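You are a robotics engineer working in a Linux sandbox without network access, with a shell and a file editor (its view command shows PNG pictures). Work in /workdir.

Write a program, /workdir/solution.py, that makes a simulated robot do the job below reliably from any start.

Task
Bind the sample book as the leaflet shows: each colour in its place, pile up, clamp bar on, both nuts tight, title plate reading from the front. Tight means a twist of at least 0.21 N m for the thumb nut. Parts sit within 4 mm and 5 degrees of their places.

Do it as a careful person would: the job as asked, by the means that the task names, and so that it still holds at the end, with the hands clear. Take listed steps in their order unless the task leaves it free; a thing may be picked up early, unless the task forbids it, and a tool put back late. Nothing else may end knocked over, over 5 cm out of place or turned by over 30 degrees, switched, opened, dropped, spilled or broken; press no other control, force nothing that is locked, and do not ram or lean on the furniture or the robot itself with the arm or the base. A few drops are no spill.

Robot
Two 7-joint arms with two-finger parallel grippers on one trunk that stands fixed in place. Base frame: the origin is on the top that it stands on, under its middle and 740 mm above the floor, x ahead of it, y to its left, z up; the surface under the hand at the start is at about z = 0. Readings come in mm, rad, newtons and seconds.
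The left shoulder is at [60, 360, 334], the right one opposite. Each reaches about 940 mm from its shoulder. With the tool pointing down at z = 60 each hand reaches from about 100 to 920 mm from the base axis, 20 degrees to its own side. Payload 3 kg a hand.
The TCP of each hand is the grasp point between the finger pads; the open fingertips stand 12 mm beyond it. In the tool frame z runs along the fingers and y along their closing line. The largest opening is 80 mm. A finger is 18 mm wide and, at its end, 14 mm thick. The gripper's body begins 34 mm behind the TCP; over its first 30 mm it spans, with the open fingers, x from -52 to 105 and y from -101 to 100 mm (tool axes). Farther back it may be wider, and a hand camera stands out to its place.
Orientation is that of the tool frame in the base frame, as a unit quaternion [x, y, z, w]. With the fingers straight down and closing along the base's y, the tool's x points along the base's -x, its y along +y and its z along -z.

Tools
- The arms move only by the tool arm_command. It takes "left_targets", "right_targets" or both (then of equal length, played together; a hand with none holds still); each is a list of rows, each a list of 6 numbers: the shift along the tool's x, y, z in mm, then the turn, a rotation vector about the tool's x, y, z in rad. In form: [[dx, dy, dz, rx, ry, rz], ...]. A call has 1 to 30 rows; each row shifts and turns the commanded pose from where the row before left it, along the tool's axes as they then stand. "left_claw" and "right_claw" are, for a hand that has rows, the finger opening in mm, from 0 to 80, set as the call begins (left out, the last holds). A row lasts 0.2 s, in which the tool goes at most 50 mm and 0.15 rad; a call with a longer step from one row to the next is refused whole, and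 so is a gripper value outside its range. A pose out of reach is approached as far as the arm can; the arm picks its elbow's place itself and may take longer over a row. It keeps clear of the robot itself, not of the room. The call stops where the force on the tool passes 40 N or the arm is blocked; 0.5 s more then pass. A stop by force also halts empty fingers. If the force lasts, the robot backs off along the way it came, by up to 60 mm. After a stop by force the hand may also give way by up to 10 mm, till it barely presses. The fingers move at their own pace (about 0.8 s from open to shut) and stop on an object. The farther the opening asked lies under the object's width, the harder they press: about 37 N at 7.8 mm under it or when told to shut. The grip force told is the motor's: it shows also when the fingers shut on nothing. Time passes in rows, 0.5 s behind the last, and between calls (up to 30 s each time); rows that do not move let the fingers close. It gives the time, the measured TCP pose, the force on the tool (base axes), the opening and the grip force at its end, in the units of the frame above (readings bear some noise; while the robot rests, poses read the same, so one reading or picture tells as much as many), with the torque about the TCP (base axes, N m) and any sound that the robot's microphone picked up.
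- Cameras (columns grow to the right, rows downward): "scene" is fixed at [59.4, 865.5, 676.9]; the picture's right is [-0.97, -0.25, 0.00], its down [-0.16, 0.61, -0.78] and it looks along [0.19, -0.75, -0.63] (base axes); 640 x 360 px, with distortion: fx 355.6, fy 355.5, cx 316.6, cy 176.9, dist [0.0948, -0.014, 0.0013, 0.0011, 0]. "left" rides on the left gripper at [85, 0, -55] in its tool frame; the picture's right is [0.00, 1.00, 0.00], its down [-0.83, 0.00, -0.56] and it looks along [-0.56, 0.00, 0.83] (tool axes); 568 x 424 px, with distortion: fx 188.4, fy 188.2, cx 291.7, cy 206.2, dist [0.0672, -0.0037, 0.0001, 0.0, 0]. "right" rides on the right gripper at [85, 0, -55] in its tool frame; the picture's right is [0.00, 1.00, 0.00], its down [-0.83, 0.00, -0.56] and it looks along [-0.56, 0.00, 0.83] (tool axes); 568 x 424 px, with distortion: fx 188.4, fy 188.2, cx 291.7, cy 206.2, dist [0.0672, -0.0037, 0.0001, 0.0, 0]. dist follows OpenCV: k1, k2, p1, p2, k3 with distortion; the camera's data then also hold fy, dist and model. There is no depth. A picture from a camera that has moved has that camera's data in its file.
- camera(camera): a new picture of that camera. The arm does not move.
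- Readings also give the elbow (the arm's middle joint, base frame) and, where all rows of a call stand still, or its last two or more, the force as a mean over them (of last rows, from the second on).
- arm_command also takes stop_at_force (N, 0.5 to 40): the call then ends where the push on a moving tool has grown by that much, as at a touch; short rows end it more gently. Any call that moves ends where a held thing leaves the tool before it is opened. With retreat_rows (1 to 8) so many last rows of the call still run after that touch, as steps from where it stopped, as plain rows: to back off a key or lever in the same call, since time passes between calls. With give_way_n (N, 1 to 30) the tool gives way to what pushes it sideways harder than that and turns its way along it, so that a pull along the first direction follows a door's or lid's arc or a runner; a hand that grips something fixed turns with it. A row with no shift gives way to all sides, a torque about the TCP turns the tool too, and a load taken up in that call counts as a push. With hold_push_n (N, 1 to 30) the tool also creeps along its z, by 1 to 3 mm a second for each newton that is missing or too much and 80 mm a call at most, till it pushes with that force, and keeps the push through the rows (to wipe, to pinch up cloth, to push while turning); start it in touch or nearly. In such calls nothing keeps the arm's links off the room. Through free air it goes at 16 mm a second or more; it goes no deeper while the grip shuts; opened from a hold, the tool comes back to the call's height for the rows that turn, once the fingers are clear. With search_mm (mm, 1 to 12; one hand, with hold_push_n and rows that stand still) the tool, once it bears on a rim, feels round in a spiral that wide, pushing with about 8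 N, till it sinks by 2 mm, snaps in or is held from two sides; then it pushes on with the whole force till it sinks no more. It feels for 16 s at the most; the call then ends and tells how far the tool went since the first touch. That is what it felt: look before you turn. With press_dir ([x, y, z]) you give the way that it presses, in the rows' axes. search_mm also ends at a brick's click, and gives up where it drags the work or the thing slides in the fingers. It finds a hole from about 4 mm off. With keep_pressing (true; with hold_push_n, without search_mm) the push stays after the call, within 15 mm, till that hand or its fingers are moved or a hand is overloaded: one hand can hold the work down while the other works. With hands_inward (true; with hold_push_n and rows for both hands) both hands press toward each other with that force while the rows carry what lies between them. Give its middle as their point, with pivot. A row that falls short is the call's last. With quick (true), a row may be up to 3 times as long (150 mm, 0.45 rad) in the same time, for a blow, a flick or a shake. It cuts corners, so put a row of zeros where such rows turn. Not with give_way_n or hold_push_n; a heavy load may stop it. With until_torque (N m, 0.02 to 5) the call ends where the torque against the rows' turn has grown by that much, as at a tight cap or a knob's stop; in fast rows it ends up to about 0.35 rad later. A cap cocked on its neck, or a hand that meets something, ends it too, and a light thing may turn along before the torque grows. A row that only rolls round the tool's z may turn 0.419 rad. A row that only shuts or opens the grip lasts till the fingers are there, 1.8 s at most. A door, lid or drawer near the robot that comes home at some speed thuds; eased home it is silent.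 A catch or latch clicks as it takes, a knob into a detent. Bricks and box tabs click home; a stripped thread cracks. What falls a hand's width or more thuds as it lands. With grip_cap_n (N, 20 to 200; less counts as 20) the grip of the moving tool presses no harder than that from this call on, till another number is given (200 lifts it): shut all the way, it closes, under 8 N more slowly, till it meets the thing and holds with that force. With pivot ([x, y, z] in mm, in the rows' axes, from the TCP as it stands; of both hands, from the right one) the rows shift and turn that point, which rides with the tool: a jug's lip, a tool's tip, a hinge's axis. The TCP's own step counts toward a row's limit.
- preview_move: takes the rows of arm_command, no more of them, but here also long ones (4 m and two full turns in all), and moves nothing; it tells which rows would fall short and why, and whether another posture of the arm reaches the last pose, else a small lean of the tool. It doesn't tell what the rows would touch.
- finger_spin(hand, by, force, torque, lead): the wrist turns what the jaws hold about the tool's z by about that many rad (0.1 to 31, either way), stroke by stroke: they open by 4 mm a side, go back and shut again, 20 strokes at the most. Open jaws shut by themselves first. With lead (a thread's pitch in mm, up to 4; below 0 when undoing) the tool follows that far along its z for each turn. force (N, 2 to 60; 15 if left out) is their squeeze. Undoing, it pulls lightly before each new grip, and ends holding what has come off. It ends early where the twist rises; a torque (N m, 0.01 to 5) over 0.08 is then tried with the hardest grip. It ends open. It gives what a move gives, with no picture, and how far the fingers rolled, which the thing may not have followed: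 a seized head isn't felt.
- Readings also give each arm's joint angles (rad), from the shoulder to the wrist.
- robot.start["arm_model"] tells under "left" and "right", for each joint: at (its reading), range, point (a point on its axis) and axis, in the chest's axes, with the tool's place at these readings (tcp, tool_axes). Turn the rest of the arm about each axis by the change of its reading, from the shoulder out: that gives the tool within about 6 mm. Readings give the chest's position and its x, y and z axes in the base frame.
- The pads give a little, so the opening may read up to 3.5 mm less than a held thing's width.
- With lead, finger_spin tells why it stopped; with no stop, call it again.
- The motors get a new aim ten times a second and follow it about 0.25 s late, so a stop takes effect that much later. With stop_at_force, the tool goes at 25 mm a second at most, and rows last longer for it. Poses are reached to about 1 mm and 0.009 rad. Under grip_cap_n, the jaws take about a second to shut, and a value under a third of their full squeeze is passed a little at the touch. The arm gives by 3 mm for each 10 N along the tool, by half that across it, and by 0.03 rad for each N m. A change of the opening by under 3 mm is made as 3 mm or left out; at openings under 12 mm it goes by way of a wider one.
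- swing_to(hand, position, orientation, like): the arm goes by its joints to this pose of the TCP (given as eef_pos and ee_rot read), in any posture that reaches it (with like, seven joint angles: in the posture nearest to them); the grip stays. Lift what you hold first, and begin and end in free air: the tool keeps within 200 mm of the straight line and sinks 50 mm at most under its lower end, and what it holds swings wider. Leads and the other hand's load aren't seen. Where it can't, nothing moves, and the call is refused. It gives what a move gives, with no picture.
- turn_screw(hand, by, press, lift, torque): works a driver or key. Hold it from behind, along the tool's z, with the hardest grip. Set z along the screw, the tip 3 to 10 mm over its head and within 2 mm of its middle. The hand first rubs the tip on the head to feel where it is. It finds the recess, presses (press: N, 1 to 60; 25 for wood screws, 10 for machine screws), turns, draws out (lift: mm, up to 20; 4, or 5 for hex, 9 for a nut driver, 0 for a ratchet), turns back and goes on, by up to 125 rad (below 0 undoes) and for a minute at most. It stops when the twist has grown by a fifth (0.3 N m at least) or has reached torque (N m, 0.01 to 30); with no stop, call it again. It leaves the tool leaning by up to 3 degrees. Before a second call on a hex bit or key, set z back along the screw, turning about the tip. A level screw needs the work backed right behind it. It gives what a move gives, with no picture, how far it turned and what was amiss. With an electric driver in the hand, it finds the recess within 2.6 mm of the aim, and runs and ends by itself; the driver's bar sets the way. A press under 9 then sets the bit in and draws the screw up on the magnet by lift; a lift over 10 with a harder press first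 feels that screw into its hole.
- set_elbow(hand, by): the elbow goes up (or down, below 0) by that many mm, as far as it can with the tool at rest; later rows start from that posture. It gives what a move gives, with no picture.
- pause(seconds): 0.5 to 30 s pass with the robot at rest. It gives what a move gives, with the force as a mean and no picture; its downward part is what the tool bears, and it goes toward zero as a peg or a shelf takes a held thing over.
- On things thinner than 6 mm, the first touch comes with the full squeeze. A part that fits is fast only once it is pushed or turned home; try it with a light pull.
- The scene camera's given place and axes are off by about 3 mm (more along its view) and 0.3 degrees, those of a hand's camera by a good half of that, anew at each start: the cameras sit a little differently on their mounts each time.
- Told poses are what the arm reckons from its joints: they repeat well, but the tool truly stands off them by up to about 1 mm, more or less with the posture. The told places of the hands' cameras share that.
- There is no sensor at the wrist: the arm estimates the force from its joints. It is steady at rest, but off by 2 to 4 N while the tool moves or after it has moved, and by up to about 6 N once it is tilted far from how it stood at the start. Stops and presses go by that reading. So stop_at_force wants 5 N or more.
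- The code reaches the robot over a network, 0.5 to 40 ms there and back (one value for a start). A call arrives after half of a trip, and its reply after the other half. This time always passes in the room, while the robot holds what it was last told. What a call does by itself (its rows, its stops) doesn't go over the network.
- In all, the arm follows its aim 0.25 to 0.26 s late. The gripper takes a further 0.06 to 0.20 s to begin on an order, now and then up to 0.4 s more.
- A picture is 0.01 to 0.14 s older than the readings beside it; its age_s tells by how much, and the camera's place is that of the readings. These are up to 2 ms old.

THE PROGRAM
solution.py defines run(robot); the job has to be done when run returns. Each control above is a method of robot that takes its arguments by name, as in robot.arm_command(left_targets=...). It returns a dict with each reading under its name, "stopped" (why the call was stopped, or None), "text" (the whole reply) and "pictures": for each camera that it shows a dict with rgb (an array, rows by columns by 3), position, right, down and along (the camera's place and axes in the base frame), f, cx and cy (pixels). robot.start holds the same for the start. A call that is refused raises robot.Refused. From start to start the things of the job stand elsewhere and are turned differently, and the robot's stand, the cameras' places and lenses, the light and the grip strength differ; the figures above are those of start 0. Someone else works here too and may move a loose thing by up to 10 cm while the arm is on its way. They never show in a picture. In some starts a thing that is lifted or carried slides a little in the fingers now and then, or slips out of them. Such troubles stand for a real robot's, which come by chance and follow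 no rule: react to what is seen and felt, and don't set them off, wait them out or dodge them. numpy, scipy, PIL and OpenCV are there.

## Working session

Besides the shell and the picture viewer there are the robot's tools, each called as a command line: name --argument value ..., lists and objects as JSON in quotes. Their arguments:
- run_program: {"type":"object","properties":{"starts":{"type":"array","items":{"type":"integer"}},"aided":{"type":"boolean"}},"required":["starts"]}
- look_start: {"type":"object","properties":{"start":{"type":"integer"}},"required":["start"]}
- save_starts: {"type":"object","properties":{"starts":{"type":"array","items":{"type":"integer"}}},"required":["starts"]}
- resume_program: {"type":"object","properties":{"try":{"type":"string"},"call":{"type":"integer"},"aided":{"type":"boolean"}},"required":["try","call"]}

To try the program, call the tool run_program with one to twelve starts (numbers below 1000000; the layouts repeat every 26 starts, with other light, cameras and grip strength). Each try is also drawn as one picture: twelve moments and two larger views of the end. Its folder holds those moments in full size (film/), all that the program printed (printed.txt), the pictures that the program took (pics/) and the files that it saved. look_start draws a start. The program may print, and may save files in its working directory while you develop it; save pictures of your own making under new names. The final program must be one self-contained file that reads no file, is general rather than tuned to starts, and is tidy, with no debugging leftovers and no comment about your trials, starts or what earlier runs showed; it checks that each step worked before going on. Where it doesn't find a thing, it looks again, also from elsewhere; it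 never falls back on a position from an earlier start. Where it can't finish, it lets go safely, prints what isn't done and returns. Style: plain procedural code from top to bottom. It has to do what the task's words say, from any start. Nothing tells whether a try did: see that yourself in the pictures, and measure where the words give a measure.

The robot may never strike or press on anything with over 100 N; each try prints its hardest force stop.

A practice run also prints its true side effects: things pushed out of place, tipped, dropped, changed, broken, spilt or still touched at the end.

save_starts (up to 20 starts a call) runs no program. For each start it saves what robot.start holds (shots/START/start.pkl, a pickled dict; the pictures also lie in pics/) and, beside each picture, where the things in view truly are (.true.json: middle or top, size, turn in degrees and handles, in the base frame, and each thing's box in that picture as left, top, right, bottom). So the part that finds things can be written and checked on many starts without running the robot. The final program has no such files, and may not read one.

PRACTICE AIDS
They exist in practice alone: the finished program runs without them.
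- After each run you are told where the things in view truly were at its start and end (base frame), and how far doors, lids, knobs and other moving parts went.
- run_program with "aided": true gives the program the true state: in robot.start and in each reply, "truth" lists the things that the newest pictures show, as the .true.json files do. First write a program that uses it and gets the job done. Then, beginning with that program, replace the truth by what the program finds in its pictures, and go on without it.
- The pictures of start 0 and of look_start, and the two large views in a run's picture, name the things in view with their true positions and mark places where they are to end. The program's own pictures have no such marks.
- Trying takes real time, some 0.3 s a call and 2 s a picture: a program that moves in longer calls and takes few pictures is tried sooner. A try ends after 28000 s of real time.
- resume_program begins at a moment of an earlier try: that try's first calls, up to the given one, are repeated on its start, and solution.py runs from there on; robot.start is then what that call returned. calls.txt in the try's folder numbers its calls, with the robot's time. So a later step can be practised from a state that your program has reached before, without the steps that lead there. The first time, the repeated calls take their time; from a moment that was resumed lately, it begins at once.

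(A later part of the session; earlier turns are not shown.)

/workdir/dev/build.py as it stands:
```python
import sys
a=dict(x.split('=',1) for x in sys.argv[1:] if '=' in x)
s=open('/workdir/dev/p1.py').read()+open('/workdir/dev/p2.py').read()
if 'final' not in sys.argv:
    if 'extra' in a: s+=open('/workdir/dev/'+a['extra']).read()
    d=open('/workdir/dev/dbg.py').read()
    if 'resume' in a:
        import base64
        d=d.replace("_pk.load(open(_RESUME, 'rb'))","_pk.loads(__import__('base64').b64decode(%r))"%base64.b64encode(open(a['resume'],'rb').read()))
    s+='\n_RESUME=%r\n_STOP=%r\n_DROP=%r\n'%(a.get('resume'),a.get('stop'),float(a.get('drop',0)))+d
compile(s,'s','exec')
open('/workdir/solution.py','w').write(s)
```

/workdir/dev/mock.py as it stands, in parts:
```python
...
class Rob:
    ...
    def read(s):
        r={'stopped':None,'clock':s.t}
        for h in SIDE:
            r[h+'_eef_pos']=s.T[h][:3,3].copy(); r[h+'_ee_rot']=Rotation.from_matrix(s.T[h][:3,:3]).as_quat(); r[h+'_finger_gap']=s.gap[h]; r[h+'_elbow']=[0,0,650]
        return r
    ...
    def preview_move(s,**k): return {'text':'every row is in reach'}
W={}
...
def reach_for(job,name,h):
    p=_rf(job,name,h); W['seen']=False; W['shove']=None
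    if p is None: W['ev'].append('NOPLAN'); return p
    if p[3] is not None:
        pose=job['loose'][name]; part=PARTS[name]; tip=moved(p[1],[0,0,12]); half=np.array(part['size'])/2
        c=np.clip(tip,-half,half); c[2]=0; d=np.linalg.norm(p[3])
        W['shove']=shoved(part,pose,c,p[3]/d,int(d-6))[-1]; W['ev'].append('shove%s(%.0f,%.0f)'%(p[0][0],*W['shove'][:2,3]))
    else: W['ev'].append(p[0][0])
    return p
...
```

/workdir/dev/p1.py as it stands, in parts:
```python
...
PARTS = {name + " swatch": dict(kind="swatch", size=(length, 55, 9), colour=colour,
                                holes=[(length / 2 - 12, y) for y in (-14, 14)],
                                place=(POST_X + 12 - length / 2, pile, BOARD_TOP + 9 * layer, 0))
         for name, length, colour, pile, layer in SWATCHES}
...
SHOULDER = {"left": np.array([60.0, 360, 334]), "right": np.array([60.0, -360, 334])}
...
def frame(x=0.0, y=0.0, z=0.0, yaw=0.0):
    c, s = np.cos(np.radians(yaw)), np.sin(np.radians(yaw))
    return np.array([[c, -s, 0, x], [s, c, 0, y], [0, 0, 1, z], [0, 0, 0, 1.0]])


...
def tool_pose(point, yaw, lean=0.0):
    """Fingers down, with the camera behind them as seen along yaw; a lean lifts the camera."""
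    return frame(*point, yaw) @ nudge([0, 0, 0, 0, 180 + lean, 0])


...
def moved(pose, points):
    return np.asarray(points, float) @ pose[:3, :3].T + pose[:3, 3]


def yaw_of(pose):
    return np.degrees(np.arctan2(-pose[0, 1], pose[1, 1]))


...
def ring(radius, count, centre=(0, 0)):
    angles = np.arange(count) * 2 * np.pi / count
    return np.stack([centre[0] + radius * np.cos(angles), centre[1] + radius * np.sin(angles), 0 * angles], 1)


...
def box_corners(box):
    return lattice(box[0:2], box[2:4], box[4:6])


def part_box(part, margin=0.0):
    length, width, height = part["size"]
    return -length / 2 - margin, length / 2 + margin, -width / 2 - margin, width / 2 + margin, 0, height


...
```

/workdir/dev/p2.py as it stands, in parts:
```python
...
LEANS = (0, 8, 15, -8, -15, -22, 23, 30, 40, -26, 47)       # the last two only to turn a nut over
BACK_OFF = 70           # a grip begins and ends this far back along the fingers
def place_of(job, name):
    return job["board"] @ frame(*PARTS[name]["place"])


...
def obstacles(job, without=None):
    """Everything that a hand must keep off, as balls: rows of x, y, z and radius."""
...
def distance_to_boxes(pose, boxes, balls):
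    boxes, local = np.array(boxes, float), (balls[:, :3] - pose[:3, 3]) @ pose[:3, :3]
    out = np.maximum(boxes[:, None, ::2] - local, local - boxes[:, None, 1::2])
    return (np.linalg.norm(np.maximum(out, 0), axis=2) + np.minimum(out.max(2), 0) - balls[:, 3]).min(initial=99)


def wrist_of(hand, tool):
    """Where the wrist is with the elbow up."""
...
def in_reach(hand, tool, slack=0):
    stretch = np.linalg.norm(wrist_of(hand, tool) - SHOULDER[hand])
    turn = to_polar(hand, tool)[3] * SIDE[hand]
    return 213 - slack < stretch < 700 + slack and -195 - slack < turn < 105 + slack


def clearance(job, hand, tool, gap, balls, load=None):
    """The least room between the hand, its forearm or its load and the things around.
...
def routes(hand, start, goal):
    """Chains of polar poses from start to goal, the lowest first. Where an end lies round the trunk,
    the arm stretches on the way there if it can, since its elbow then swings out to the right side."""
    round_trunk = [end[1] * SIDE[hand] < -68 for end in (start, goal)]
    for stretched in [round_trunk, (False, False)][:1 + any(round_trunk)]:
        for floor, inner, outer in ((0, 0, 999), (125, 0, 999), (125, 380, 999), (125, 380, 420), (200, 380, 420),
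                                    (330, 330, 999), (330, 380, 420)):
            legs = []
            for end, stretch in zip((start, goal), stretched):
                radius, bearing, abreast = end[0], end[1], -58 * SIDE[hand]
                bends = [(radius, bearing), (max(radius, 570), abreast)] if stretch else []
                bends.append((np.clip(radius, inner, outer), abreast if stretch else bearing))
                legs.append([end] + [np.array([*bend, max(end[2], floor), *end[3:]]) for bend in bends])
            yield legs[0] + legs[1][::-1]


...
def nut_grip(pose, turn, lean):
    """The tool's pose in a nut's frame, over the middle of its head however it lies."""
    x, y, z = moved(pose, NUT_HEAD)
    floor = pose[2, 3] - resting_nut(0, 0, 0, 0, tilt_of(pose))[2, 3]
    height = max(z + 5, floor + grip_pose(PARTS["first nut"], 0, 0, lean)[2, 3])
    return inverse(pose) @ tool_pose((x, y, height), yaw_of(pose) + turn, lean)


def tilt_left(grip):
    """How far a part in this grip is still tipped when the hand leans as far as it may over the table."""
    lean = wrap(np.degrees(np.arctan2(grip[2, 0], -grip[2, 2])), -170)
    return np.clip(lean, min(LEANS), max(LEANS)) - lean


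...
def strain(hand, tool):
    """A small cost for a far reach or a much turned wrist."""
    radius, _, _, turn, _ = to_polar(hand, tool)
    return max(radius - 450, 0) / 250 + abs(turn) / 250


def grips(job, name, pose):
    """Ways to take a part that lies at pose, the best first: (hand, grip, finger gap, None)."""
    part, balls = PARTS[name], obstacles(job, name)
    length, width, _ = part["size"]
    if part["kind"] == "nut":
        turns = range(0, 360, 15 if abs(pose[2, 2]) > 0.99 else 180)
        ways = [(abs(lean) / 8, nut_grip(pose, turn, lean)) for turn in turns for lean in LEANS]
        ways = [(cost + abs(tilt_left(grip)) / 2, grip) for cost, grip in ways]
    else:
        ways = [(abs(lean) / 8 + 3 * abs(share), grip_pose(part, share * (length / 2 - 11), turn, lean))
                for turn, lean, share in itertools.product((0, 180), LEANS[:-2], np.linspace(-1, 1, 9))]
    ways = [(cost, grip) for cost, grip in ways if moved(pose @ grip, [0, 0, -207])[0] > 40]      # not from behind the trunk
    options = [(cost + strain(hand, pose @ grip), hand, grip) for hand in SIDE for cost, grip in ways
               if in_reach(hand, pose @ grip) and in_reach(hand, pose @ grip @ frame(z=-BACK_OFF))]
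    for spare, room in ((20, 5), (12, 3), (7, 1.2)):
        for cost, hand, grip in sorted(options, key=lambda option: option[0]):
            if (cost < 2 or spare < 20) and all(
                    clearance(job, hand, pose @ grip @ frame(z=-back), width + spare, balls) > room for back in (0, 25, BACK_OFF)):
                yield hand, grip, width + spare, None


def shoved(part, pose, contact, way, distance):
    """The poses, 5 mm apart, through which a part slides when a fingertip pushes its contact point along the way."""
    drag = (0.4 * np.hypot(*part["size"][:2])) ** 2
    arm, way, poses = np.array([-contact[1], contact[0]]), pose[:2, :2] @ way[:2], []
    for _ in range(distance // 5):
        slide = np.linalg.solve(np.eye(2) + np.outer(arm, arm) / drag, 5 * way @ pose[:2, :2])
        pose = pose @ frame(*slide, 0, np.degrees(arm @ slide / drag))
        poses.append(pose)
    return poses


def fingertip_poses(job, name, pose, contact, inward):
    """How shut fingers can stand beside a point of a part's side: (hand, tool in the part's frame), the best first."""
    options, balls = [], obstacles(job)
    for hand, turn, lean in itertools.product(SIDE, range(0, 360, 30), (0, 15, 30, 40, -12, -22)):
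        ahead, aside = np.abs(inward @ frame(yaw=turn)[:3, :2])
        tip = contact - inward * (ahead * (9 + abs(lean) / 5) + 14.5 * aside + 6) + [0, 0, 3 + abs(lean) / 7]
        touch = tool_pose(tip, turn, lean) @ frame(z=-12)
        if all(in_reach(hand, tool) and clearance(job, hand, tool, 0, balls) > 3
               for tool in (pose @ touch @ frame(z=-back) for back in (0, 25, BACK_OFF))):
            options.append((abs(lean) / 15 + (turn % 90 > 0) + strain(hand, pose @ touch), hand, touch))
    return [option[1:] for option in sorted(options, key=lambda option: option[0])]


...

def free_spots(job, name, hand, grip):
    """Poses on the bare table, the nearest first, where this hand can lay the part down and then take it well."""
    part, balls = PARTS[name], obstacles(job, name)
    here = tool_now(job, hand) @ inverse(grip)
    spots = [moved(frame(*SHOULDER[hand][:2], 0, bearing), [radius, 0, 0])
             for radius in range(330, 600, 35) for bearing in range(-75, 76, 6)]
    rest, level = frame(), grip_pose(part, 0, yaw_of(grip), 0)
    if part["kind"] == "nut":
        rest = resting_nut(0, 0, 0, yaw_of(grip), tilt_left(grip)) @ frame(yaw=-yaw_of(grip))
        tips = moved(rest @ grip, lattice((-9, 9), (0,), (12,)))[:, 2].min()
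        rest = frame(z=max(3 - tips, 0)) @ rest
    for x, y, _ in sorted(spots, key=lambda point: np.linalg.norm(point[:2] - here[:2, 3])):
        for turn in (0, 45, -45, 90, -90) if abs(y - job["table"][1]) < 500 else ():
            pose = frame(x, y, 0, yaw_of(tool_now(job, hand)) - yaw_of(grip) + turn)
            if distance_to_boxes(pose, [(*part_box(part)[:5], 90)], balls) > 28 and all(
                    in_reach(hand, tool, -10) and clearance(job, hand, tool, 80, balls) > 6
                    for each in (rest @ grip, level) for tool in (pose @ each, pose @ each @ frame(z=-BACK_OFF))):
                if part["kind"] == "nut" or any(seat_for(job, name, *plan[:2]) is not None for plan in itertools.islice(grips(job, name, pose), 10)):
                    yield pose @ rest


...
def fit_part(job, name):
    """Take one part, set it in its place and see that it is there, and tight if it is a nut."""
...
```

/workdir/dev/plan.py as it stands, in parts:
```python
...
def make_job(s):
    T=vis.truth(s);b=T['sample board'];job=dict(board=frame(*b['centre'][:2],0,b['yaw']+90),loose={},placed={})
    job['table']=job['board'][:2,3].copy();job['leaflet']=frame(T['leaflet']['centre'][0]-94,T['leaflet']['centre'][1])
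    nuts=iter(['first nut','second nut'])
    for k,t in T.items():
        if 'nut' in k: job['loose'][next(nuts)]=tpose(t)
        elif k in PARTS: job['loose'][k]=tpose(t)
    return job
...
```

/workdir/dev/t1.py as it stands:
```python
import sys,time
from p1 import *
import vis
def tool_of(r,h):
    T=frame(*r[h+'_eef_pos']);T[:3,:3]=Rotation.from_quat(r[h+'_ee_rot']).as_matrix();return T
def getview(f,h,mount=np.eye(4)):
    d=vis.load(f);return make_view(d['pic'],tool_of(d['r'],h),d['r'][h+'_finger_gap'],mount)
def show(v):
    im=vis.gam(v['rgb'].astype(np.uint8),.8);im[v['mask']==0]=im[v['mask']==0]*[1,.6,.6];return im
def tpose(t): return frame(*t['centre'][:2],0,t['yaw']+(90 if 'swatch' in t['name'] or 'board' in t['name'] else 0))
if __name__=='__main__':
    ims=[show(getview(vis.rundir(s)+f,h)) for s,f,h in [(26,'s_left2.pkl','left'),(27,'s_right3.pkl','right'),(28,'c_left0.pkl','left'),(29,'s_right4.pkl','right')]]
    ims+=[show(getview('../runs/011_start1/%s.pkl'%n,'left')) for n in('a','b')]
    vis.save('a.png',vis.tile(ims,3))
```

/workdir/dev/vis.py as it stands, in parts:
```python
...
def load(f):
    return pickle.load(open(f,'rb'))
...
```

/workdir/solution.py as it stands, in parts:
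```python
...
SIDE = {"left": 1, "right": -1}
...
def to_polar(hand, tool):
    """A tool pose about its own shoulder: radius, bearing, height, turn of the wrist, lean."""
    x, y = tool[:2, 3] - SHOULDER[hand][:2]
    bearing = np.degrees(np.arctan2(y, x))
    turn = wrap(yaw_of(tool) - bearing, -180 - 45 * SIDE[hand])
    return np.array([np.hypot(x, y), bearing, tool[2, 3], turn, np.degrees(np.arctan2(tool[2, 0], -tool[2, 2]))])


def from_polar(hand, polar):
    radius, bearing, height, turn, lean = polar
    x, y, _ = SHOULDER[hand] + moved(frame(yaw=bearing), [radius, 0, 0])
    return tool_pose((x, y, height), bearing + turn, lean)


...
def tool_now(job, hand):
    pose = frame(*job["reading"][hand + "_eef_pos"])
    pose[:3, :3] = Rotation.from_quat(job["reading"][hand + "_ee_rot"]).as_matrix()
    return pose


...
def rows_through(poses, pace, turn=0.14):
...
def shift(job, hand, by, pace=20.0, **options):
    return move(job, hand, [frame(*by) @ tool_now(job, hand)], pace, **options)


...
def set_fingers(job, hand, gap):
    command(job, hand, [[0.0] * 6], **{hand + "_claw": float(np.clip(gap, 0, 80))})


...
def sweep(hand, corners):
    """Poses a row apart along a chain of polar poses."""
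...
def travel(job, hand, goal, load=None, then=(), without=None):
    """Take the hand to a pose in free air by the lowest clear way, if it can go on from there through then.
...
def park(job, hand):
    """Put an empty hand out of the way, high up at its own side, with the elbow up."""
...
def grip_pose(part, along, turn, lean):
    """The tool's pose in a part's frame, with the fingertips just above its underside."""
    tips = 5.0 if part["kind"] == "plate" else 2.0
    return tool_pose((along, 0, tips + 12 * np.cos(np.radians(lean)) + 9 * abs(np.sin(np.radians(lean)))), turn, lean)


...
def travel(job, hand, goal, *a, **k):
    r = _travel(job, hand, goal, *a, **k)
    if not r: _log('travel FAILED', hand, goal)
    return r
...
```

```bash
cd /workdir/dev; cat plan.py | head -30; cat > moves.py <<'E'
"""single third-party moves through the mock; prints hard ones, saves them"""
exec(open("mock.py").read().split("def one(a)")[0])
import pickle
def setup(s,name,p=None):
    job=make_job(26+s); job.update(robot=Rob(),faults=[],tried=[],deadline=0); job['reading']=job['robot'].read()
    for n in PARTS:
        if n==name: break
        job['loose'].pop(n,None); job['placed'][n]=place_of(job,n)
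    if p is not None: job['loose'][name]=p
    return job
def gen(k):
    rng=np.random.default_rng(k); s=k%26; name=list(PARTS)[rng.integers(14)]; job=setup(s,name)
    if name not in job['loose']: return
    for _ in range(30):
        a=rng.uniform(0,6.283); r=rng.uniform(50,100); p=frame(r*np.cos(a),r*np.sin(a))@job['loose'][name]@frame(yaw=rng.uniform(-25,25))
        b=obstacles(job,name); b[:,3]=b[:,3].clip(0,90)
        if distance_to_boxes(p,[(*part_box(PARTS[name])[:4],0,40)],b)>10 and (np.abs(moved(p,box_corners(part_box(PARTS[name])))[:,:2]-job['table'])<(390,590)).all(): return s,name,p
def play(c):
    s,name,p=c; job=setup(s,name,p); W['ev']=[]; t0=time.time()
    ok=fit_part(job,name)
    return ok,len(W['ev']),'%sL%d %s(%.0f,%.0f,y%.0f) by%.0f %.0fs: %s'%('' if ok else 'FAIL ',s,name.split()[0],*p[:2,3],yaw_of(p),job['board'][1,3],time.time()-t0,' '.join(W['ev'][:9]))
_lf=look_for
def look_for(job,name):
    job['robot'].t+=700; return _lf(job,name)
def one(k):
    c=gen(k)
    return c and (c,play(c))
if __name__=='__main__':
    import multiprocessing as mp
    out=[]
    with mp.Pool(2) as P:
        if sys.argv[1]=='gen':
            for r in P.imap(one,range(int(sys.argv[2]))):
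                if r:
                    out.append(r)
                    if not r[1][0] or 'shove' in r[1][2]: print(r[1][2],flush=True)
            print(len(out),sum(not r[1][0] for r in out)); pickle.dump([r[0] for r in out if not r[1][0] or 'shove' in r[1][2]],open('hard.pkl','wb'))
        else:
            C=pickle.load(open('hard.pkl','rb')); I=eval(sys.argv[2]) if len(sys.argv)>2 else range(len(C))
            for i,r in zip(I,P.imap(play,[C[i] for i in I])): print(i,r[2],flush=True); out.append(r[0])
            print(len(out),'fails',out.count(False))
E
OMP_NUM_THREADS=1 nohup python3 moves.py gen 520 > moves.txt 2>&1 &
python3 - <<'E'
import pickle,glob,numpy as np
d=pickle.load(open(glob.glob('/workdir/shots/4/start.pkl')[0],'rb'))
m=d['arm_model']
for h in m:
    print(h,m[h] if not isinstance(m[h],dict) else '')
    if isinstance(m[h],dict):
        for k,v in m[h].items(): print(k,v)
print(d['text'][-900:] if 'text' in d else d.keys())
E
```

```text
from t1 import *
import vis,sys,time
exec(open('p2.py').read())
def make_job(s):
    T=vis.truth(s);b=T['sample board'];job=dict(board=frame(*b['centre'][:2],0,b['yaw']+90),loose={},placed={})
    job['table']=job['board'][:2,3].copy();job['leaflet']=frame(T['leaflet']['centre'][0]-94,T['leaflet']['centre'][1])
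    nuts=iter(['first nut','second nut'])
    for k,t in T.items():
        if 'nut' in k: job['loose'][next(nuts)]=tpose(t)
        elif k in PARTS: job['loose'][k]=tpose(t)
    return job
if __name__=='__main__':
  for s in (range(26,52) if len(sys.argv)<2 else [26+int(a) for a in sys.argv[1:]]):
    job=make_job(s);out=[]
    if len(job['loose'])<14: out.append('unknown %s'%[n for n in PARTS if n not in job['loose']])
    for name in PARTS:
        if name in job['loose']:
            pose=job['loose'][name];G=list(grips(job,name,pose))
            D=next((g for g in G if seat_for(job,name,g[0],g[1]) is not None),None)
            g=D or (G[0] if G else None)
            if g is None: out.append('%s NONE (%.0f,%.0f,y%.0f)'%(name,*pose[:2,3],yaw_of(pose)))
            elif D is None or len(G)<12 or g[2]-PARTS[name]['size'][1]<8:
                out.append('%s%s n%d %s a%.0f l%.0f s%.0f'%(name.split()[0],'' if D else ' STAGE',len(G),g[0][0],g[1][0,3],to_polar('left',g[1])[4],g[2]-PARTS[name]['size'][1]))
            job['loose'].pop(name)
        job['placed'][name]=place_of(job,name)
    print('L%d'%(s%26),'; '.join(out),flush=True)
left 
at [0.53093, 0.4941, 0.05707, 1.51826, -0.03002, 1.1301, 0.59411]
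range [[-2.86234, 2.86234], [-1.72788, 1.72788], [-2.86234, 2.86234], [0.10472, 3.03687], [-2.86234, 2.86234], [-0.57596, 3.12414], [-3.64774, 2.07694]]
point [[60.0, 360.0, 0.0], [60.0, 360.0, 0.0], [189.2, 284.1, 278.3], [249.4, 243.4, 239.2], [567.7, 31.4, 150.0], [567.7, 31.4, 150.0], [640.7, -17.9, 43.0]]
axis [[0.0, 0.0, -1.0], [0.5063, 0.8623, 0.0], [-0.4089, 0.2401, -0.8804], [0.5488, 0.8355, -0.027], [-0.7496, 0.5061, 0.4265], [0.5596, 0.8287, 0.0001], [-0.0002, 0.0, 1.0]]
slides [False, False, False, False, False, False, False]
tcp [640.7, -17.9, -57.0]
tool_axes [[-1.0, -0.0002, -0.0002], [-0.0002, 1.0, 0.0], [0.0002, 0.0, -1.0]]
right 
at [-0.185, -0.37891, 0.00279, 2.5583, 0.00087, 0.96255, -0.18274]
range [[-2.86234, 2.86234], [-1.72788, 1.72788], [-2.86234, 2.86234], [0.10472, 3.03687], [-2.86234, 2.86234], [-0.57596, 3.12414], [-3.64774, 2.07694]]
point [[60.0, -360.0, 0.0], [60.0, -360.0, 0.0], [-54.9, -338.5, 293.6], [20.5, -352.4, 324.1], [376.7, -418.2, 172.3], [376.7, -418.2, 172.3], [463.2, -434.2, 65.2]]
axis [[0.0, 0.0, 1.0], [0.1839, 0.9829, 0.0], [-0.3635, 0.068, 0.9291], [0.1813, 0.9834, -0.0011], [0.8067, -0.1493, -0.5718], [0.1818, 0.9833, -0.0003], [-0.0004, -0.0002, -1.0]]
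slides [False, False, False, False, False, False, False]
tcp [463.1, -434.2, -34.8]
tool_axes [[-1.0, 0.0, 0.0004], [0.0, 1.0, -0.0002], [-0.0004, -0.0002, -1.0]]
clock: 0.0
left_eef_pos: [640.7, -17.6, 276.9]
left_ee_rot: [0.0, 1.0, 0.0, 0.0]
left_wrist_force: [0.0, 0.0, 0.0]
left_ft_torque: [0.0, 0.0, 0.0]
left_finger_gap: 79.9
left_grip_force: 0.0
left_joint angles: [0.531, 0.494, 0.058, 1.518, -0.03, 1.129, 0.593]
left_elbow: [249.0, 243.0, 573.1]
right_eef_pos: [463.4, -434.2, 299.2]
right_ee_rot: [0.0, 1.0, 0.0, 0.0]
right_wrist_force: [0.0, 0.0, 0.0]
right_ft_torque: [0.0, 0.0, 0.0]
right_finger_gap: 79.9
right_grip_force: 0.0
right_joint angles: [-0.185, -0.379, 0.003, 2.559, 0.002, 0.962, -0.183]
right_elbow: [20.9, -352.0, 657.9]
chest position: [0.0, 0.1, 334.1]
chest axes: [[1.0, 0.0004, 0.0], [-0.0004, 1.0, 0.0], [0.0, 0.0, 1.0]]
```

```bash
cd /workdir; cat > dev/x5.py <<'E'

def run(robot):
    import pickle
    job = dict(robot=robot, reading=robot.start, mount={hand: np.eye(4) for hand in SIDE}, tint={},
               board=None, leaflet=None, table=None, loose={}, placed={}, faults=[], tried=[], turned=0, deadline=0)
    _D['job']=job
    for hand in SIDE:
        x, _, z = tool_now(job, hand)[:3, 3]
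        shift(job, hand, (0, 0, max(380 - z, 0)), 40); shift(job, hand, (min(520 - x, 0), 0, 0), 40); set_fingers(job, hand, 47)
    for hand in ("left", "right", "left"): park(job, hand)
    out=[]
    def pv(hand,poses):
        rows = rows_through([tool_now(job, hand), *poses], 4000, 7)
        try: return robot.r.preview_move(**{hand + "_targets": rows})["text"]
        except robot.Refused as e: return 'REFUSED '+str(e)
    travel(job,'right',from_polar('right',(380,40,200,0,0)))
    for r in (110,125,140,160,190,230):
        for turn in range(-90,181,30):
            for lean in (-22,0,22,40):
                g=from_polar('right',(r,40,16,turn,lean))
                way=sweep('right',[to_polar('right',tool_now(job,'right')),np.array([380,40,120,turn,lean]),to_polar('right',g@frame(z=-70))])
                out.append(('map',r,turn,lean,pv('right',way[::-4][::-1]+[g])))
    pose=frame(47,-184,0,159)
    for turn in (0,180):
        for lean in (-22,-12,0,12,23,40):
            for along in (-36,0,36):
                g=pose@grip_pose(PARTS['green swatch'],along,turn,lean)
                out.append(('green',turn,lean,along,pv('right',[g@frame(z=-70),g])))
    pickle.dump(out,open('pv.pkl','wb'))
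E
cp solution.py dev/solution_031.py; python3 dev/build.py extra=x5.py; cat dev/moves.txt
```

```text
L1 purple(226,290,y69) by85 21s: shover(271,284) r
L6 green(131,-226,y-11) by85 7s: shovel(203,-220) l
```

run_program --starts '[108]' --aided true

```text
start 108: the program ran to its end; ended at 27 s after 288 calls; force stops 0; side effects: none; picture: runs/032_start108/film.png
truly, at the start (base frame, mm): grey swatch middle [370.0, -178.0, 5.0], turned -82.0 degrees; brown swatch middle [415.0, 146.0, 5.0], turned -87.0 degrees; red swatch middle [510.0, 256.0, 5.0], turned -91.0 degrees; blue swatch middle [426.0, -272.0, 5.0], turned -89.0 degrees; beige swatch middle [259.0, -493.0, 5.0], turned -79.0 degrees; orange swatch middle [481.0, 391.0, 5.0], turned -167.0 degrees; green swatch middle [47.0, -184.0, 5.0], turned 69.0 degrees; purple swatch middle [368.0, 391.0, 5.0], turned -164.0 degrees; yellow swatch middle [472.0, -417.0, 5.0], turned 20.0 degrees; clamp bar middle [428.0, 490.0, 5.0], turned -179.0 degrees; title plate middle [432.0, -535.0, 7.0], turned -121.0 degrees; thumb nut middle [280.0, -270.0, 8.0], turned -21.0 degrees; leaflet middle [629.0, -15.0, 133.0], turned -90.0 degrees; sample board middle [340.0, -15.0, 39.0], turned -90.0 degrees
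truly, at the end (base frame, mm): grey swatch middle [370.0, -178.0, 5.0], turned -82.0 degrees; brown swatch middle [415.0, 146.0, 5.0], turned -87.0 degrees; red swatch middle [510.0, 256.0, 5.0], turned -91.0 degrees; blue swatch middle [426.0, -272.0, 5.0], turned -89.0 degrees; beige swatch middle [259.0, -493.0, 5.0], turned -79.0 degrees; orange swatch middle [481.0, 391.0, 5.0], turned -167.0 degrees; green swatch middle [47.0, -184.0, 5.0], turned 69.0 degrees; purple swatch middle [368.0, 391.0, 5.0], turned -164.0 degrees; black swatch middle [163.0, 164.0, 5.0], turned 28.0 degrees; yellow swatch middle [472.0, -417.0, 5.0], turned 20.0 degrees; clamp bar middle [428.0, 490.0, 5.0], turned -179.0 degrees; title plate middle [432.0, -535.0, 7.0], turned -121.0 degrees; thumb nut middle [233.0, 281.0, 8.0], turned 97.0 degrees; thumb nut middle [280.0, -270.0, 8.0], turned -21.0 degrees; sample board middle [340.0, -15.0, 39.0], turned -90.0 degrees; leaflet middle [629.0, -15.0, 133.0], turned -90.0 degrees
truly, parts that move: kit box inner wall turns from 90 (shut) to 0 (open) degrees: -0 at the start, -0 to -0 on the way, -0 at the end; kit box front wall turns from 90 (shut) to 0 (open) degrees: -0 at the start, -0 to -0 on the way, -0 at the end
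```

```bash
cd /workdir; cat runs/032_start108/log.txt | tail -3; python3 - <<'E'
import pickle,re,collections
O=pickle.load(open('runs/032_start108/pv.pkl','rb'))
def code(t):
    if 'every row is in reach' in t: return 'OK'
    if 'REFUSED' in t: return 'RF'
    w='b' if "robot's body" in t else 'j' if 'joint' in t else 's' if 'itself' in t or 'own' in t else 'o' if 'other arm' in t else 'r'
    return w+('A' if 'another posture of the arm reaches' in t else 'L' if 'lean' in t else '-')
T={o[:4]:o[4] for o in O}
for lean in (-22,0,22,40):
    print('lean',lean,list(range(-90,181,30)))
    for r in (110,125,140,160,190,230): print(r,[code(T['map',r,t,lean]) for t in range(-90,181,30)])
for turn in (0,180):
    for lean in (-22,-12,0,12,23,40): print(turn,lean,[code(T['green',turn,lean,a]) for a in (-36,0,36)])
S=collections.Counter(re.sub(r'[\d., ]+',' ',t) for t in T.values())
for k,v in S.most_common(14): print(v,k[:330])
E
```

```text
cpu 1.29
lean -22 [-90, -60, -30, 0, 30, 60, 90, 120, 150, 180]
110 ['j-', 'j-', 'b-', 'b-', 'b-', 'j-', 'j-', 'j-', 'j-', 'j-']
125 ['j-', 'j-', 'b-', 'b-', 'b-', 'j-', 'j-', 'j-', 'j-', 'j-']
140 ['j-', 'j-', 'b-', 'b-', 'b-', 'j-', 'j-', 'j-', 'jA', 'bA']
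160 ['j-', 'j-', 'b-', 'b-', 'b-', 'j-', 'j-', 'j-', 'jA', 'jA']
190 ['j-', 'j-', 'b-', 'b-', 'b-', 'j-', 'j-', 'OK', 'OK', 'OK']
230 ['OK', 'jA', 'bA', 'b-', 'bA', 'jA', 'OK', 'OK', 'OK', 'OK']
lean 0 [-90, -60, -30, 0, 30, 60, 90, 120, 150, 180]
110 ['j-', 'j-', 'j-', 'j-', 'j-', 'j-', 'j-', 'j-', 'j-', 'b-']
125 ['j-', 'j-', 'j-', 'j-', 'j-', 'j-', 'j-', 'j-', 'j-', 'b-']
140 ['j-', 'j-', 'j-', 'j-', 'j-', 'j-', 'j-', 'j-', 'j-', 'j-']
160 ['j-', 'j-', 'j-', 'j-', 'j-', 'j-', 'j-', 'j-', 'jA', 'bA']
190 ['j-', 'j-', 'j-', 'j-', 'j-', 'j-', 'j-', 'j-', 'jA', 'bA']
230 ['jA', 'jA', 'jA', 'jA', 'jA', 'jA', 'jA', 'jA', 'jA', 'bA']
lean 22 [-90, -60, -30, 0, 30, 60, 90, 120, 150, 180]
110 ['j-', 'b-', 'j-', 'j-', 'j-', 'j-', 'j-', 'j-', 'b-', 'j-']
125 ['j-', 'b-', 'j-', 'j-', 'j-', 'j-', 'j-', 'j-', 'b-', 'j-']
140 ['j-', 'j-', 'j-', 'j-', 'j-', 'j-', 'j-', 'j-', 'b-', 'j-']
160 ['j-', 'b-', 'b-', 'b-', 'b-', 'j-', 'j-', 'j-', 'b-', 'j-']
190 ['j-', 'OK', 'OK', 'OK', 'OK', 'OK', 'j-', 'j-', 'b-', 'b-']
230 ['OK', 'OK', 'OK', 'OK', 'OK', 'OK', 'OK', 'jA', 'bA', 'bA']
lean 40 [-90, -60, -30, 0, 30, 60, 90, 120, 150, 180]
110 ['j-', 'b-', 'j-', 'b-', 'j-', 'b-', 'j-', 'j-', 'j-', 'b-']
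125 ['j-', 'b-', 'b-', 'b-', 'b-', 'b-', 'j-', 'j-', 'b-', 'b-']
140 ['j-', 'b-', 'b-', 'b-', 'b-', 'b-', 'b-', 'j-', 'j-', 'b-']
160 ['j-', 'OK', 'OK', 'OK', 'OK', 'b-', 'j-', 'j-', 'b-', 'b-']
190 ['b-', 'OK', 'OK', 'OK', 'OK', 'OK', 'b-', 'j-', 'j-', 'b-']
230 ['OK', 'OK', 'OK', 'OK', 'OK', 'OK', 'OK', 'jA', 'b-', 'b-']
0 -22 ['j-', 'j-', 'j-']
0 -12 ['j-', 'j-', 'j-']
0 0 ['j-', 'j-', 'j-']
0 12 ['j-', 'j-', 'j-']
0 23 ['j-', 'j-', 'jA']
0 40 ['b-', 'b-', 'OK']
180 -22 ['j-', 'j-', 'j-']
180 -12 ['j-', 'j-', 'j-']
180 0 ['j-', 'j-', 'j-']
180 12 ['j-', 'j-', 'j-']
180 23 ['j-', 'j-', 'j-']
180 40 ['j-', 'j-', 'j-']
91 right hand would fall short: row (row : joint at its end ( is at the shoulder); short by mm and rad; no clear posture reaches the last pose from here)
37 every row is in reach
34 right hand would fall short: row (row : joint at its end ( is at the shoulder); short by mm and rad; no clear posture reaches the last pose from here; it does with the tool turned by [- ] rad about the base axes)
30 right hand would fall short: row (row : the arm would meet the robot's body; short by mm and rad; no clear posture reaches the last pose from here)
27 right hand would fall short: row (row : joint at its end ( is at the shoulder); short by mm and rad; no clear posture reaches the last pose from here; it does with the tool turned by [- - ] rad about the base axes)
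19 right hand would fall short: row (row : joint at its end ( is at the shoulder); short by mm and rad; another posture of the arm reaches the last pose)
13 right hand would fall short: row (row : the arm would meet the robot's body; short by mm and rad; no clear posture reaches the last pose from here; it does with the tool turned by [- ] rad about the base axes)
11 right hand would fall short: row (row : the arm would meet the robot's body; short by mm and rad; no clear posture reaches the last pose from here; it does with the tool turned by [- - ] rad about the base axes)
8 right hand would fall short: row (row : the arm would meet the robot's body; short by mm and rad; another posture of the arm reaches the last pose)
4 right hand would fall short: row (row : the arm would meet the robot's body; short by mm and rad; no clear posture reaches the last pose from here; it does with the tool turned by [- - - ] rad about the base axes)
2 right hand would fall short: row (row : joint at its end ( is at the shoulder); short by mm and rad; no clear posture reaches the last pose from here; it does with the tool turned by [- - - ] rad about the base axes)
```

```bash
cd /workdir; cp dev/solution_031.py solution.py; sleep 400; cat dev/moves.txt
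```

```text
L1 purple(226,290,y69) by85 21s: shover(271,284) r
L6 green(131,-226,y-11) by85 7s: shovel(203,-220) l
L13 blue(625,-407,y167) by-115 11s: shover(614,-455) r
L15 title(219,-424,y-49) by85 3s: shover(295,-405) r
L21 purple(223,435,y-65) by185 5s: shovel(269,379) r
L22 black(148,228,y13) by85 12s: shover(213,223) r
L11 yellow(46,-108,y25) by35 8s: shovel(50,-143) l
L24 green(29,-154,y-89) by85 6s: shovel(54,-153) l
L22 yellow(28,113,y-41) by85 6s: shover(104,90) r
L1 black(185,144,y87) by85 18s: shover(179,122) r
L7 purple(22,172,y96) by-15 3s: shover(58,146) r
FAIL L11 title(163,-428,y-143) by35 1s: shover(143,-443) shover(128,-459) NOPLAN lookfor
L14 green(85,-201,y151) by-115 5s: shovel(129,-216) l
L24 red(616,371,y-161) by85 10s: shovel(677,415) l
L2 black(37,179,y1) by185 6s: shover(100,160) r
L24 title(258,-451,y-37) by85 3s: shover(288,-411) r
497 1
```

```bash
cd /workdir/dev; cat > t30.py <<'E'
exec(open("moves.py").read().split("if __name__")[0])
job=setup(4,'green swatch'); name='green swatch'; pose=job['loose'][name]; print(pose[:2,3],yaw_of(pose))
g=pose@grip_pose(PARTS[name],36,0,40); balls=obstacles(job,name)
for b in (0,25,70):
    t=g@frame(z=-b); print(np.round(to_polar('right',t)),in_reach('right',t),np.linalg.norm(wrist_of('right',t)-SHOULDER['right']),clearance(job,'right',t,75,balls))
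goal=g@frame(z=-70); now=tool_now(job,'right'); balls=obstacles(job)
for corners in routes('right',to_polar('right',now),to_polar('right',goal)):
    P=sweep('right',corners)
    print(round(min(np.linalg.norm(wrist_of('right',t)-SHOULDER['right']) for t in P)),round(min(clearance(job,'right',t,80,balls) for t in P)))
t0=time.time(); [clearance(job,'right',t,80,balls) for t in P]; print((time.time()-t0)/len(P))
t0=time.time(); [in_reach('right',t) for t in P]; print((time.time()-t0)/len(P))
for c in [(23,'blue swatch',frame(611,-186,0,7)),(21,'first nut',frame(165,449))]: print(play(c))
E
python3 t30.py
```

```text
[  47. -184.] 159.0
[195. 104.  17.  55.  40.] True 244.74659920365667 20.93550484685599
[204. 108.  36.  51.  40.] True 249.61457172952842 20.93550484685599
[223. 113.  71.  46.  40.] True 264.1764567406507 20.93550484685599
264 -61
258 -57
258 -57
258 -57
258 -57
259 -58
259 -58
264 -75
258 -76
264 -51
264 -51
264 -52
264 -58
264 -45
0.0002787052056728265
2.7381456815279446e-05
(True, 1, 'L23 blue(611,-186,y7) by85 0s: r')
(False, 3, 'FAIL L21 first(165,449,y0) by185 1s: shovel(170,428) NOPLAN lookfor')
```

```bash
cd /workdir/dev; python3 - <<'E'
def sub(f,a,b,n=1):
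    s=open(f).read(); assert s.count(a)==n,(a,s.count(a)); open(f,'w').write(s.replace(a,b))
s=open('p2.py').read()
a=s.index('def grips(job, name, pose):'); b=s.index('def shoved(')
s=s[:a]+'''def grips_in_reach(name, pose):
    """All the grips of a part at pose that an arm can reach, the best first: (cost, hand, grip)."""
    part = PARTS[name]
    if part["kind"] == "nut":
        turns = range(0, 360, 15 if abs(pose[2, 2]) > 0.99 else 180)
        ways = [(abs(lean) / 8, nut_grip(pose, turn, lean)) for turn in turns for lean in LEANS]
        ways = [(cost + abs(tilt_left(grip)) / 2, grip) for cost, grip in ways]
    else:
        end = part["size"][0] / 2 - 11
        ways = [(abs(lean) / 8 + 3 * abs(along / end), grip_pose(part, along, turn, lean)) for turn, lean, along
                in itertools.product((0, 180), LEANS[:-2], [*np.linspace(-end, end, 9), -end - 7, end + 7])]
    options = [(cost + strain(hand, pose @ grip), hand, grip) for hand in SIDE for cost, grip in ways
               if in_reach(hand, pose @ grip) and in_reach(hand, pose @ grip @ frame(z=-BACK_OFF))]
    return sorted(options, key=lambda option: option[0])


def grips(job, name, pose):
    """Ways to take a part that lies at pose, the best first: (hand, grip, finger gap, None)."""
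    width, balls, options = PARTS[name]["size"][1], obstacles(job, name), grips_in_reach(name, pose)
    for spare, room in ((20, 5), (12, 3), (7, 1.2)):
        for cost, hand, grip in options:
            if (cost < 2 or spare < 20) and all(
                    clearance(job, hand, pose @ grip @ frame(z=-back), width + spare, balls) > room for back in (0, 25, BACK_OFF)):
                yield hand, grip, width + spare, None


def elbow_room(job, name, pose, balls):
    """How easy it is to take a part at pose: the room that its six freest grips leave, below nought if they are blocked."""
    rooms = [min(clearance(job, hand, pose @ grip, PARTS[name]["size"][1] + 12, balls), 8) - cost / 2
             for cost, hand, grip in grips_in_reach(name, pose)]
    return np.mean(sorted(rooms + [-99] * 6)[-6:])


'''+s[b:]
a=s.index('def fingertip_poses('); b=s.index('def free_spots(')
s=s[:a]+'''def fingertip_poses(job, pose, contact, inward):
    """How the shut fingers, or one of the open ones, can stand beside a point of a part's side:
    (hand, tool in the part's frame, finger gap), the best first."""
    options, balls = [], obstacles(job)
    for hand, turn, lean, finger in itertools.product(SIDE, range(0, 360, 30), (0, 15, 30, 40, -12, -22), (0, 1, -1)):
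        ahead, aside = np.abs(inward @ frame(yaw=turn)[:3, :2])
        tip = contact - inward * (ahead * (9 + abs(lean) / 5) + aside * (7.5 if finger else 14.5) + 6) + [0, 0, 3 + abs(lean) / 7]
        touch, gap = tool_pose(tip, turn, lean) @ frame(0, 47 * finger, -12), 80 * abs(finger)
        if all(in_reach(hand, tool) and clearance(job, hand, tool, gap, balls) > 3
               for tool in (pose @ touch @ frame(z=-back) for back in (0, 25, BACK_OFF))):
            options.append((abs(lean) / 15 + (turn % 90 > 0) + gap / 30 + strain(hand, pose @ touch), hand, touch, gap))
    return [option[1:] for option in sorted(options, key=lambda option: option[0])]


def push_points(part):
    """Where a part can be pushed: the point of its side, the way into it, and the slants that a push may have."""
    half = np.array(part["size"]) / 2
    if part["kind"] == "nut":
        return [(-half[0] * inward, inward, (0,)) for inward in ring(1, 18)]
    return [(np.eye(3)[1 - axis] * share * (half[1 - axis] - 12) - np.eye(3)[axis] * sign * half[axis], np.eye(3)[axis] * sign, (0, 28, -28))
            for axis, sign, share in itertools.product((0, 1), (1, -1), (0, 1, -1)) if share == 0 or half[1 - axis] > 20]


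def shoves(job, name, pose):
    """Ways to push a part out of a tight spot, the most helpful first: (hand, tool in the part's frame, finger gap, stroke)."""
    part, balls, options = PARTS[name], obstacles(job, name), []
    slim, box = np.column_stack([balls[:, :3], balls[:, 3].clip(0, 85)]), [(*part_box(part)[:4], 3, 40)]
    room = min(distance_to_boxes(pose, box, slim) - 1, 3)
    for contact, inward, slants in push_points(part):
        stances = fingertip_poses(job, pose, contact, inward)
        for slant, distance in itertools.product(slants, (25, 50, 80)):
            stroke = moved(frame(yaw=slant), inward) * (distance + 6)
            path = shoved(part, pose, contact, stroke / (distance + 6), distance)
            if (any(distance_to_boxes(each, box, slim) < room for each in path)
                    or (np.abs(path[-1][:2, 3] - job["table"]) > (340, 540)).any()):
                continue
            able = list(itertools.islice(((hand, touch, gap, stroke) for hand, touch, gap in stances if all(
                in_reach(hand, tool) and clearance(job, hand, tool, gap, balls) > 3 for tool in
                (pose @ frame(*stroke * far) @ touch @ frame(z=-back) for far in (1, 0.5) for back in (0, BACK_OFF)))), 3))
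            if able:
                ease = elbow_room(job, name, path[-1], balls) + elbow_room(job, name, path[len(path) * 2 // 3], balls)
                options.append((distance / 80 + abs(slant) / 14 + able[0][2] / 40 - ease, able))
    for _, able in sorted(options, key=lambda option: option[0]):
        yield from able


'''+s[b:]
open('p2.py','w').write(s)
sub('p2.py','''    stretch = np.linalg.norm(wrist_of(hand, tool) - SHOULDER[hand])
    turn = to_polar(hand, tool)[3] * SIDE[hand]
    return 213 - slack < stretch < 700 + slack and -195 - slack < turn < 105 + slack''','''    stretch = np.linalg.norm(wrist_of(hand, tool) - SHOULDER[hand])
    turn = to_polar(hand, tool)[3] * SIDE[hand]
    x, y, _ = tool[:3, 3] - 207 * tool[:3, 2]
    through_trunk = x < 40 - slack and y * SIDE[hand] < 0
    return 213 - slack < stretch < 700 + slack and -195 - slack < turn < 105 + slack and not through_trunk''')
sub('p2.py','''    """Chains of polar poses from start to goal, the lowest first. Where an end lies round the trunk,
    the arm stretches on the way there if it can, since its elbow then swings out to the right side."""''',
'''    """Chains of polar poses from start to goal, the lowest first. Where an end lies beside the trunk, the arm comes from
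    the front: tucked in for its own side, else stretched if it can, since its elbow then swings out the right way."""''')
sub('p2.py','''[(radius, bearing), (max(radius, 570), abreast)] if stretch''','''[(radius, bearing), (radius if radius < 300 else max(radius, 570), abreast)] if stretch''')
E
cat > hardgen.py <<'E'
exec(open("moves.py").read().split("if __name__")[0])
def hard(k):
    c=gen(k+10000)
    if c is None: return
    job=setup(*c)
    return c if next(grips(job,c[1],c[2]),None) is None else None
if __name__=='__main__':
    import multiprocessing as mp
    with mp.Pool(2) as P: C=[c for c in P.map(hard,range(4000),50) if c]
    C=[(4,'green swatch',frame(47,-184,0,159)),(23,'blue swatch',frame(611,-186,0,7)),(23,'blue swatch',frame(645,-186,0,7)),(21,'first nut',frame(165,449)),(11,'title plate',frame(163,-428,0,-143))]+C
    print(len(C)); pickle.dump(C,open('hard.pkl','wb'))
E
sed -i "s/W\['shove'\]=shoved(part,pose,c,p\[3\]\/d,int(d-6))\[-1\]; W\['ev'\].append('shove%s(%.0f,%.0f)'%(p\[0\]\[0\],/W['shove']=shoved(part,pose,c,p[3]\/d,int(d-6))[-1]; W['ev'].append('shove%s%s(%.0f,%.0f)'%(p[0][0],'O' if p[2] else '',/" mock.py
python3 - <<'E'
s=open('/workdir/dev/mock.py').read()
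s=s.replace("tip=moved(p[1],[0,0,12]); half=np.array(part['size'])/2\n        c=np.clip(tip,-half,half); c[2]=0;","half=np.array(part['size'])/2; tips=moved(p[1],[(0,0,12)] if not p[2] else [(0,47,12),(0,-47,12)]); tip=min(tips,key=lambda t:np.linalg.norm((t-np.clip(t,-half,half))[:2])+99*(t[:2]@p[3][:2]>0 and np.linalg.norm((t+p[3]-np.clip(t+p[3],-half,half))[:2])>np.linalg.norm((t-np.clip(t,-half,half))[:2])))\n        c=np.clip(tip,-half,half)*('nut' not in name); c[2]=0;")
open('/workdir/dev/mock.py','w').write(s)
E
export OMP_NUM_THREADS=1; time python3 hardgen.py; time timeout 400 python3 moves.py play "range(24)"
```

```text
140
0 FAIL L4 green(47,-184,y159) by-15 43s: shovel(0,-166) shovel(1,-178) NOPLAN lookfor
1 L23 blue(611,-186,y7) by85 0s: r
2 FAIL L23 blue(645,-186,y7) by85 27s: shover(637,-177) shover(656,-181) shover(675,-182) shover(666,-173) NOPLAN lookfor
3 L21 first(165,449,y0) by185 7s: shovelO(152,523) l lay(210,654) l
4 FAIL L11 title(163,-428,y-143) by35 8s: shover(148,-444) shover(152,-430) shover(139,-448) shover(141,-434) shoverO(130,-453) shoverO(111,-470) NOPLAN lookfor
5 L20 black(213,324,y88) by-15 9s: shover(231,261) r
6 L21 first(167,447,y72) by185 5s: shovelO(234,412) r lay(182,94) r
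7 FAIL L4 green(93,-211,y172) by-15 37s: shovel(27,-183) shovel(4,-175) shovel(4,-187) NOPLAN lookfor
8 L21 yellow(119,-13,y82) by185 23s: shover(169,-20) r
9 L12 green(152,-259,y117) by-65 8s: shoverO(115,-188) l
10 L18 purple(192,426,y-74) by185 7s: shovelO(170,503) l lay(178,668) l
11 L9 green(128,-224,y165) by85 13s: shovel(200,-224) l
12 L20 red(598,242,y-2) by-15 9s: shovel(618,243) l
13 L24 green(174,-261,y-62) by85 10s: shoverO(218,-248) l
14 L17 purple(570,371,y-154) by85 23s: shovel(541,407) l
15 L23 black(23,97,y-92) by85 9s: shoverO(103,94) r
16 L22 green(158,-235,y157) by85 16s: shovel(229,-245) l
17 L1 purple(208,320,y91) by85 14s: shover(209,240) r
18 FAIL L3 first(179,337,y164) by-15 7s: shovelO(170,319) shovelO(152,302) NOPLAN lookfor
19 L18 black(172,245,y-127) by185 14s: shover(150,184) r
20 L15 first(176,423,y38) by85 4s: shovelO(236,370) r
21 L1 purple(198,310,y80) by85 12s: shover(204,238) r
22 L1 orange(631,376,y41) by85 14s: shovelO(598,413) l
23 L9 purple(195,285,y61) by85 13s: shover(178,215) r
24 fails 5
real	2m22.260s
user	4m33.044s
sys	0m1.026s

real	2m49.011s
user	5m31.442s
sys	0m0.145s
```

```bash
cd /workdir/dev; python3 t30.py 2>&1 | head -19; cat > t31.py <<'E'
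exec(open("moves.py").read().split("if __name__")[0])
C=pickle.load(open('hard.pkl','rb'))
for i in map(int,sys.argv[1:]):
    s,name,pose=C[i]; job=setup(s,name,pose); balls=obstacles(job,name); part=PARTS[name]
    print(name,pose[:2,3],yaw_of(pose),'now',elbow_room(job,name,pose,balls))
    seen=[]
    for hand,touch,gap,stroke in shoves(job,name,pose):
        if any(stroke is x for x in seen): continue
        seen.append(stroke); t=pose@touch
        job['robot']=Rob(); job['reading']=job['robot'].read()
        print(hand,gap,np.round(to_polar(hand,t)),np.round(t[:2,3]),np.round(pose[:2,:2]@stroke[:2]),travel(job,hand,t@frame(z=-70)))
        if len(seen)>11: break
E
python3 t31.py 4 18
```

```text
[  47. -184.] 159.0
[195. 104.  17.  55.  40.] True 244.74659920365667 20.93550484685599
[204. 108.  36.  51.  40.] True 249.61457172952842 20.93550484685599
[223. 113.  71.  46.  40.] True 264.1764567406507 20.93550484685599
264 -65
258 -65
258 -65
258 -65
258 -65
259 -29
259 -29
264 -75
258 -76
264 -51
264 -51
264 -52
264 -58
264 -45
0.00031207769345014525
title plate [ 163. -428.] -143.0 now -24.614333557144747
right 0 [176.  -4.  18.  41.  40.] [ 235. -373.] [-13. -28.] True
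right 0 [178. -20.  18.  57.  40.] [ 227. -420.] [-5. 31.] True
right 80 [210. -14.  18.  51.  40.] [ 264. -411.] [-25. -19.] True
right 0 [178. -20.  18.  57.  40.] [ 227. -420.] [-9. 55.] True
right 0 [188. -23.  18.   0.  40.] [ 232. -434.] [-19.  25.] True
right 0 [186. -22.  18.  29.  40.] [ 232. -429.] [-13.  85.] True
left 0 [757. -77.  17. -96. -22.] [ 235. -376.] [-31.  -5.] True
right 80 [191.  -8.  18. -15.  40.] [ 249. -388.] [-28.  13.] True
right 80 [204.  -0.  18. -53.  40.] [ 264. -362.] [-45. -34.] True
right 0 [181.  -4.  18.  11.  40.] [ 241. -374.] [-36. -78.] True
right 0 [181.  -4.  18.  11.  40.] [ 241. -374.] [-24. -51.] True
first nut [178.76623914 337.10008525] 163.51219294453236 now -10.94891628011853
left 80 [176.  11.  18. -57.  40.] [233. 393.] [-14. -28.] True
left 80 [170. -11.  18. -35.  40.] [227. 327.] [-7. 30.] True
left 80 [179.   7.  18. -54.  40.] [238. 382.] [-22. -21.] True
right 80 [729.  78.  17.  86. -22.] [216. 352.] [-17.  26.] True
```

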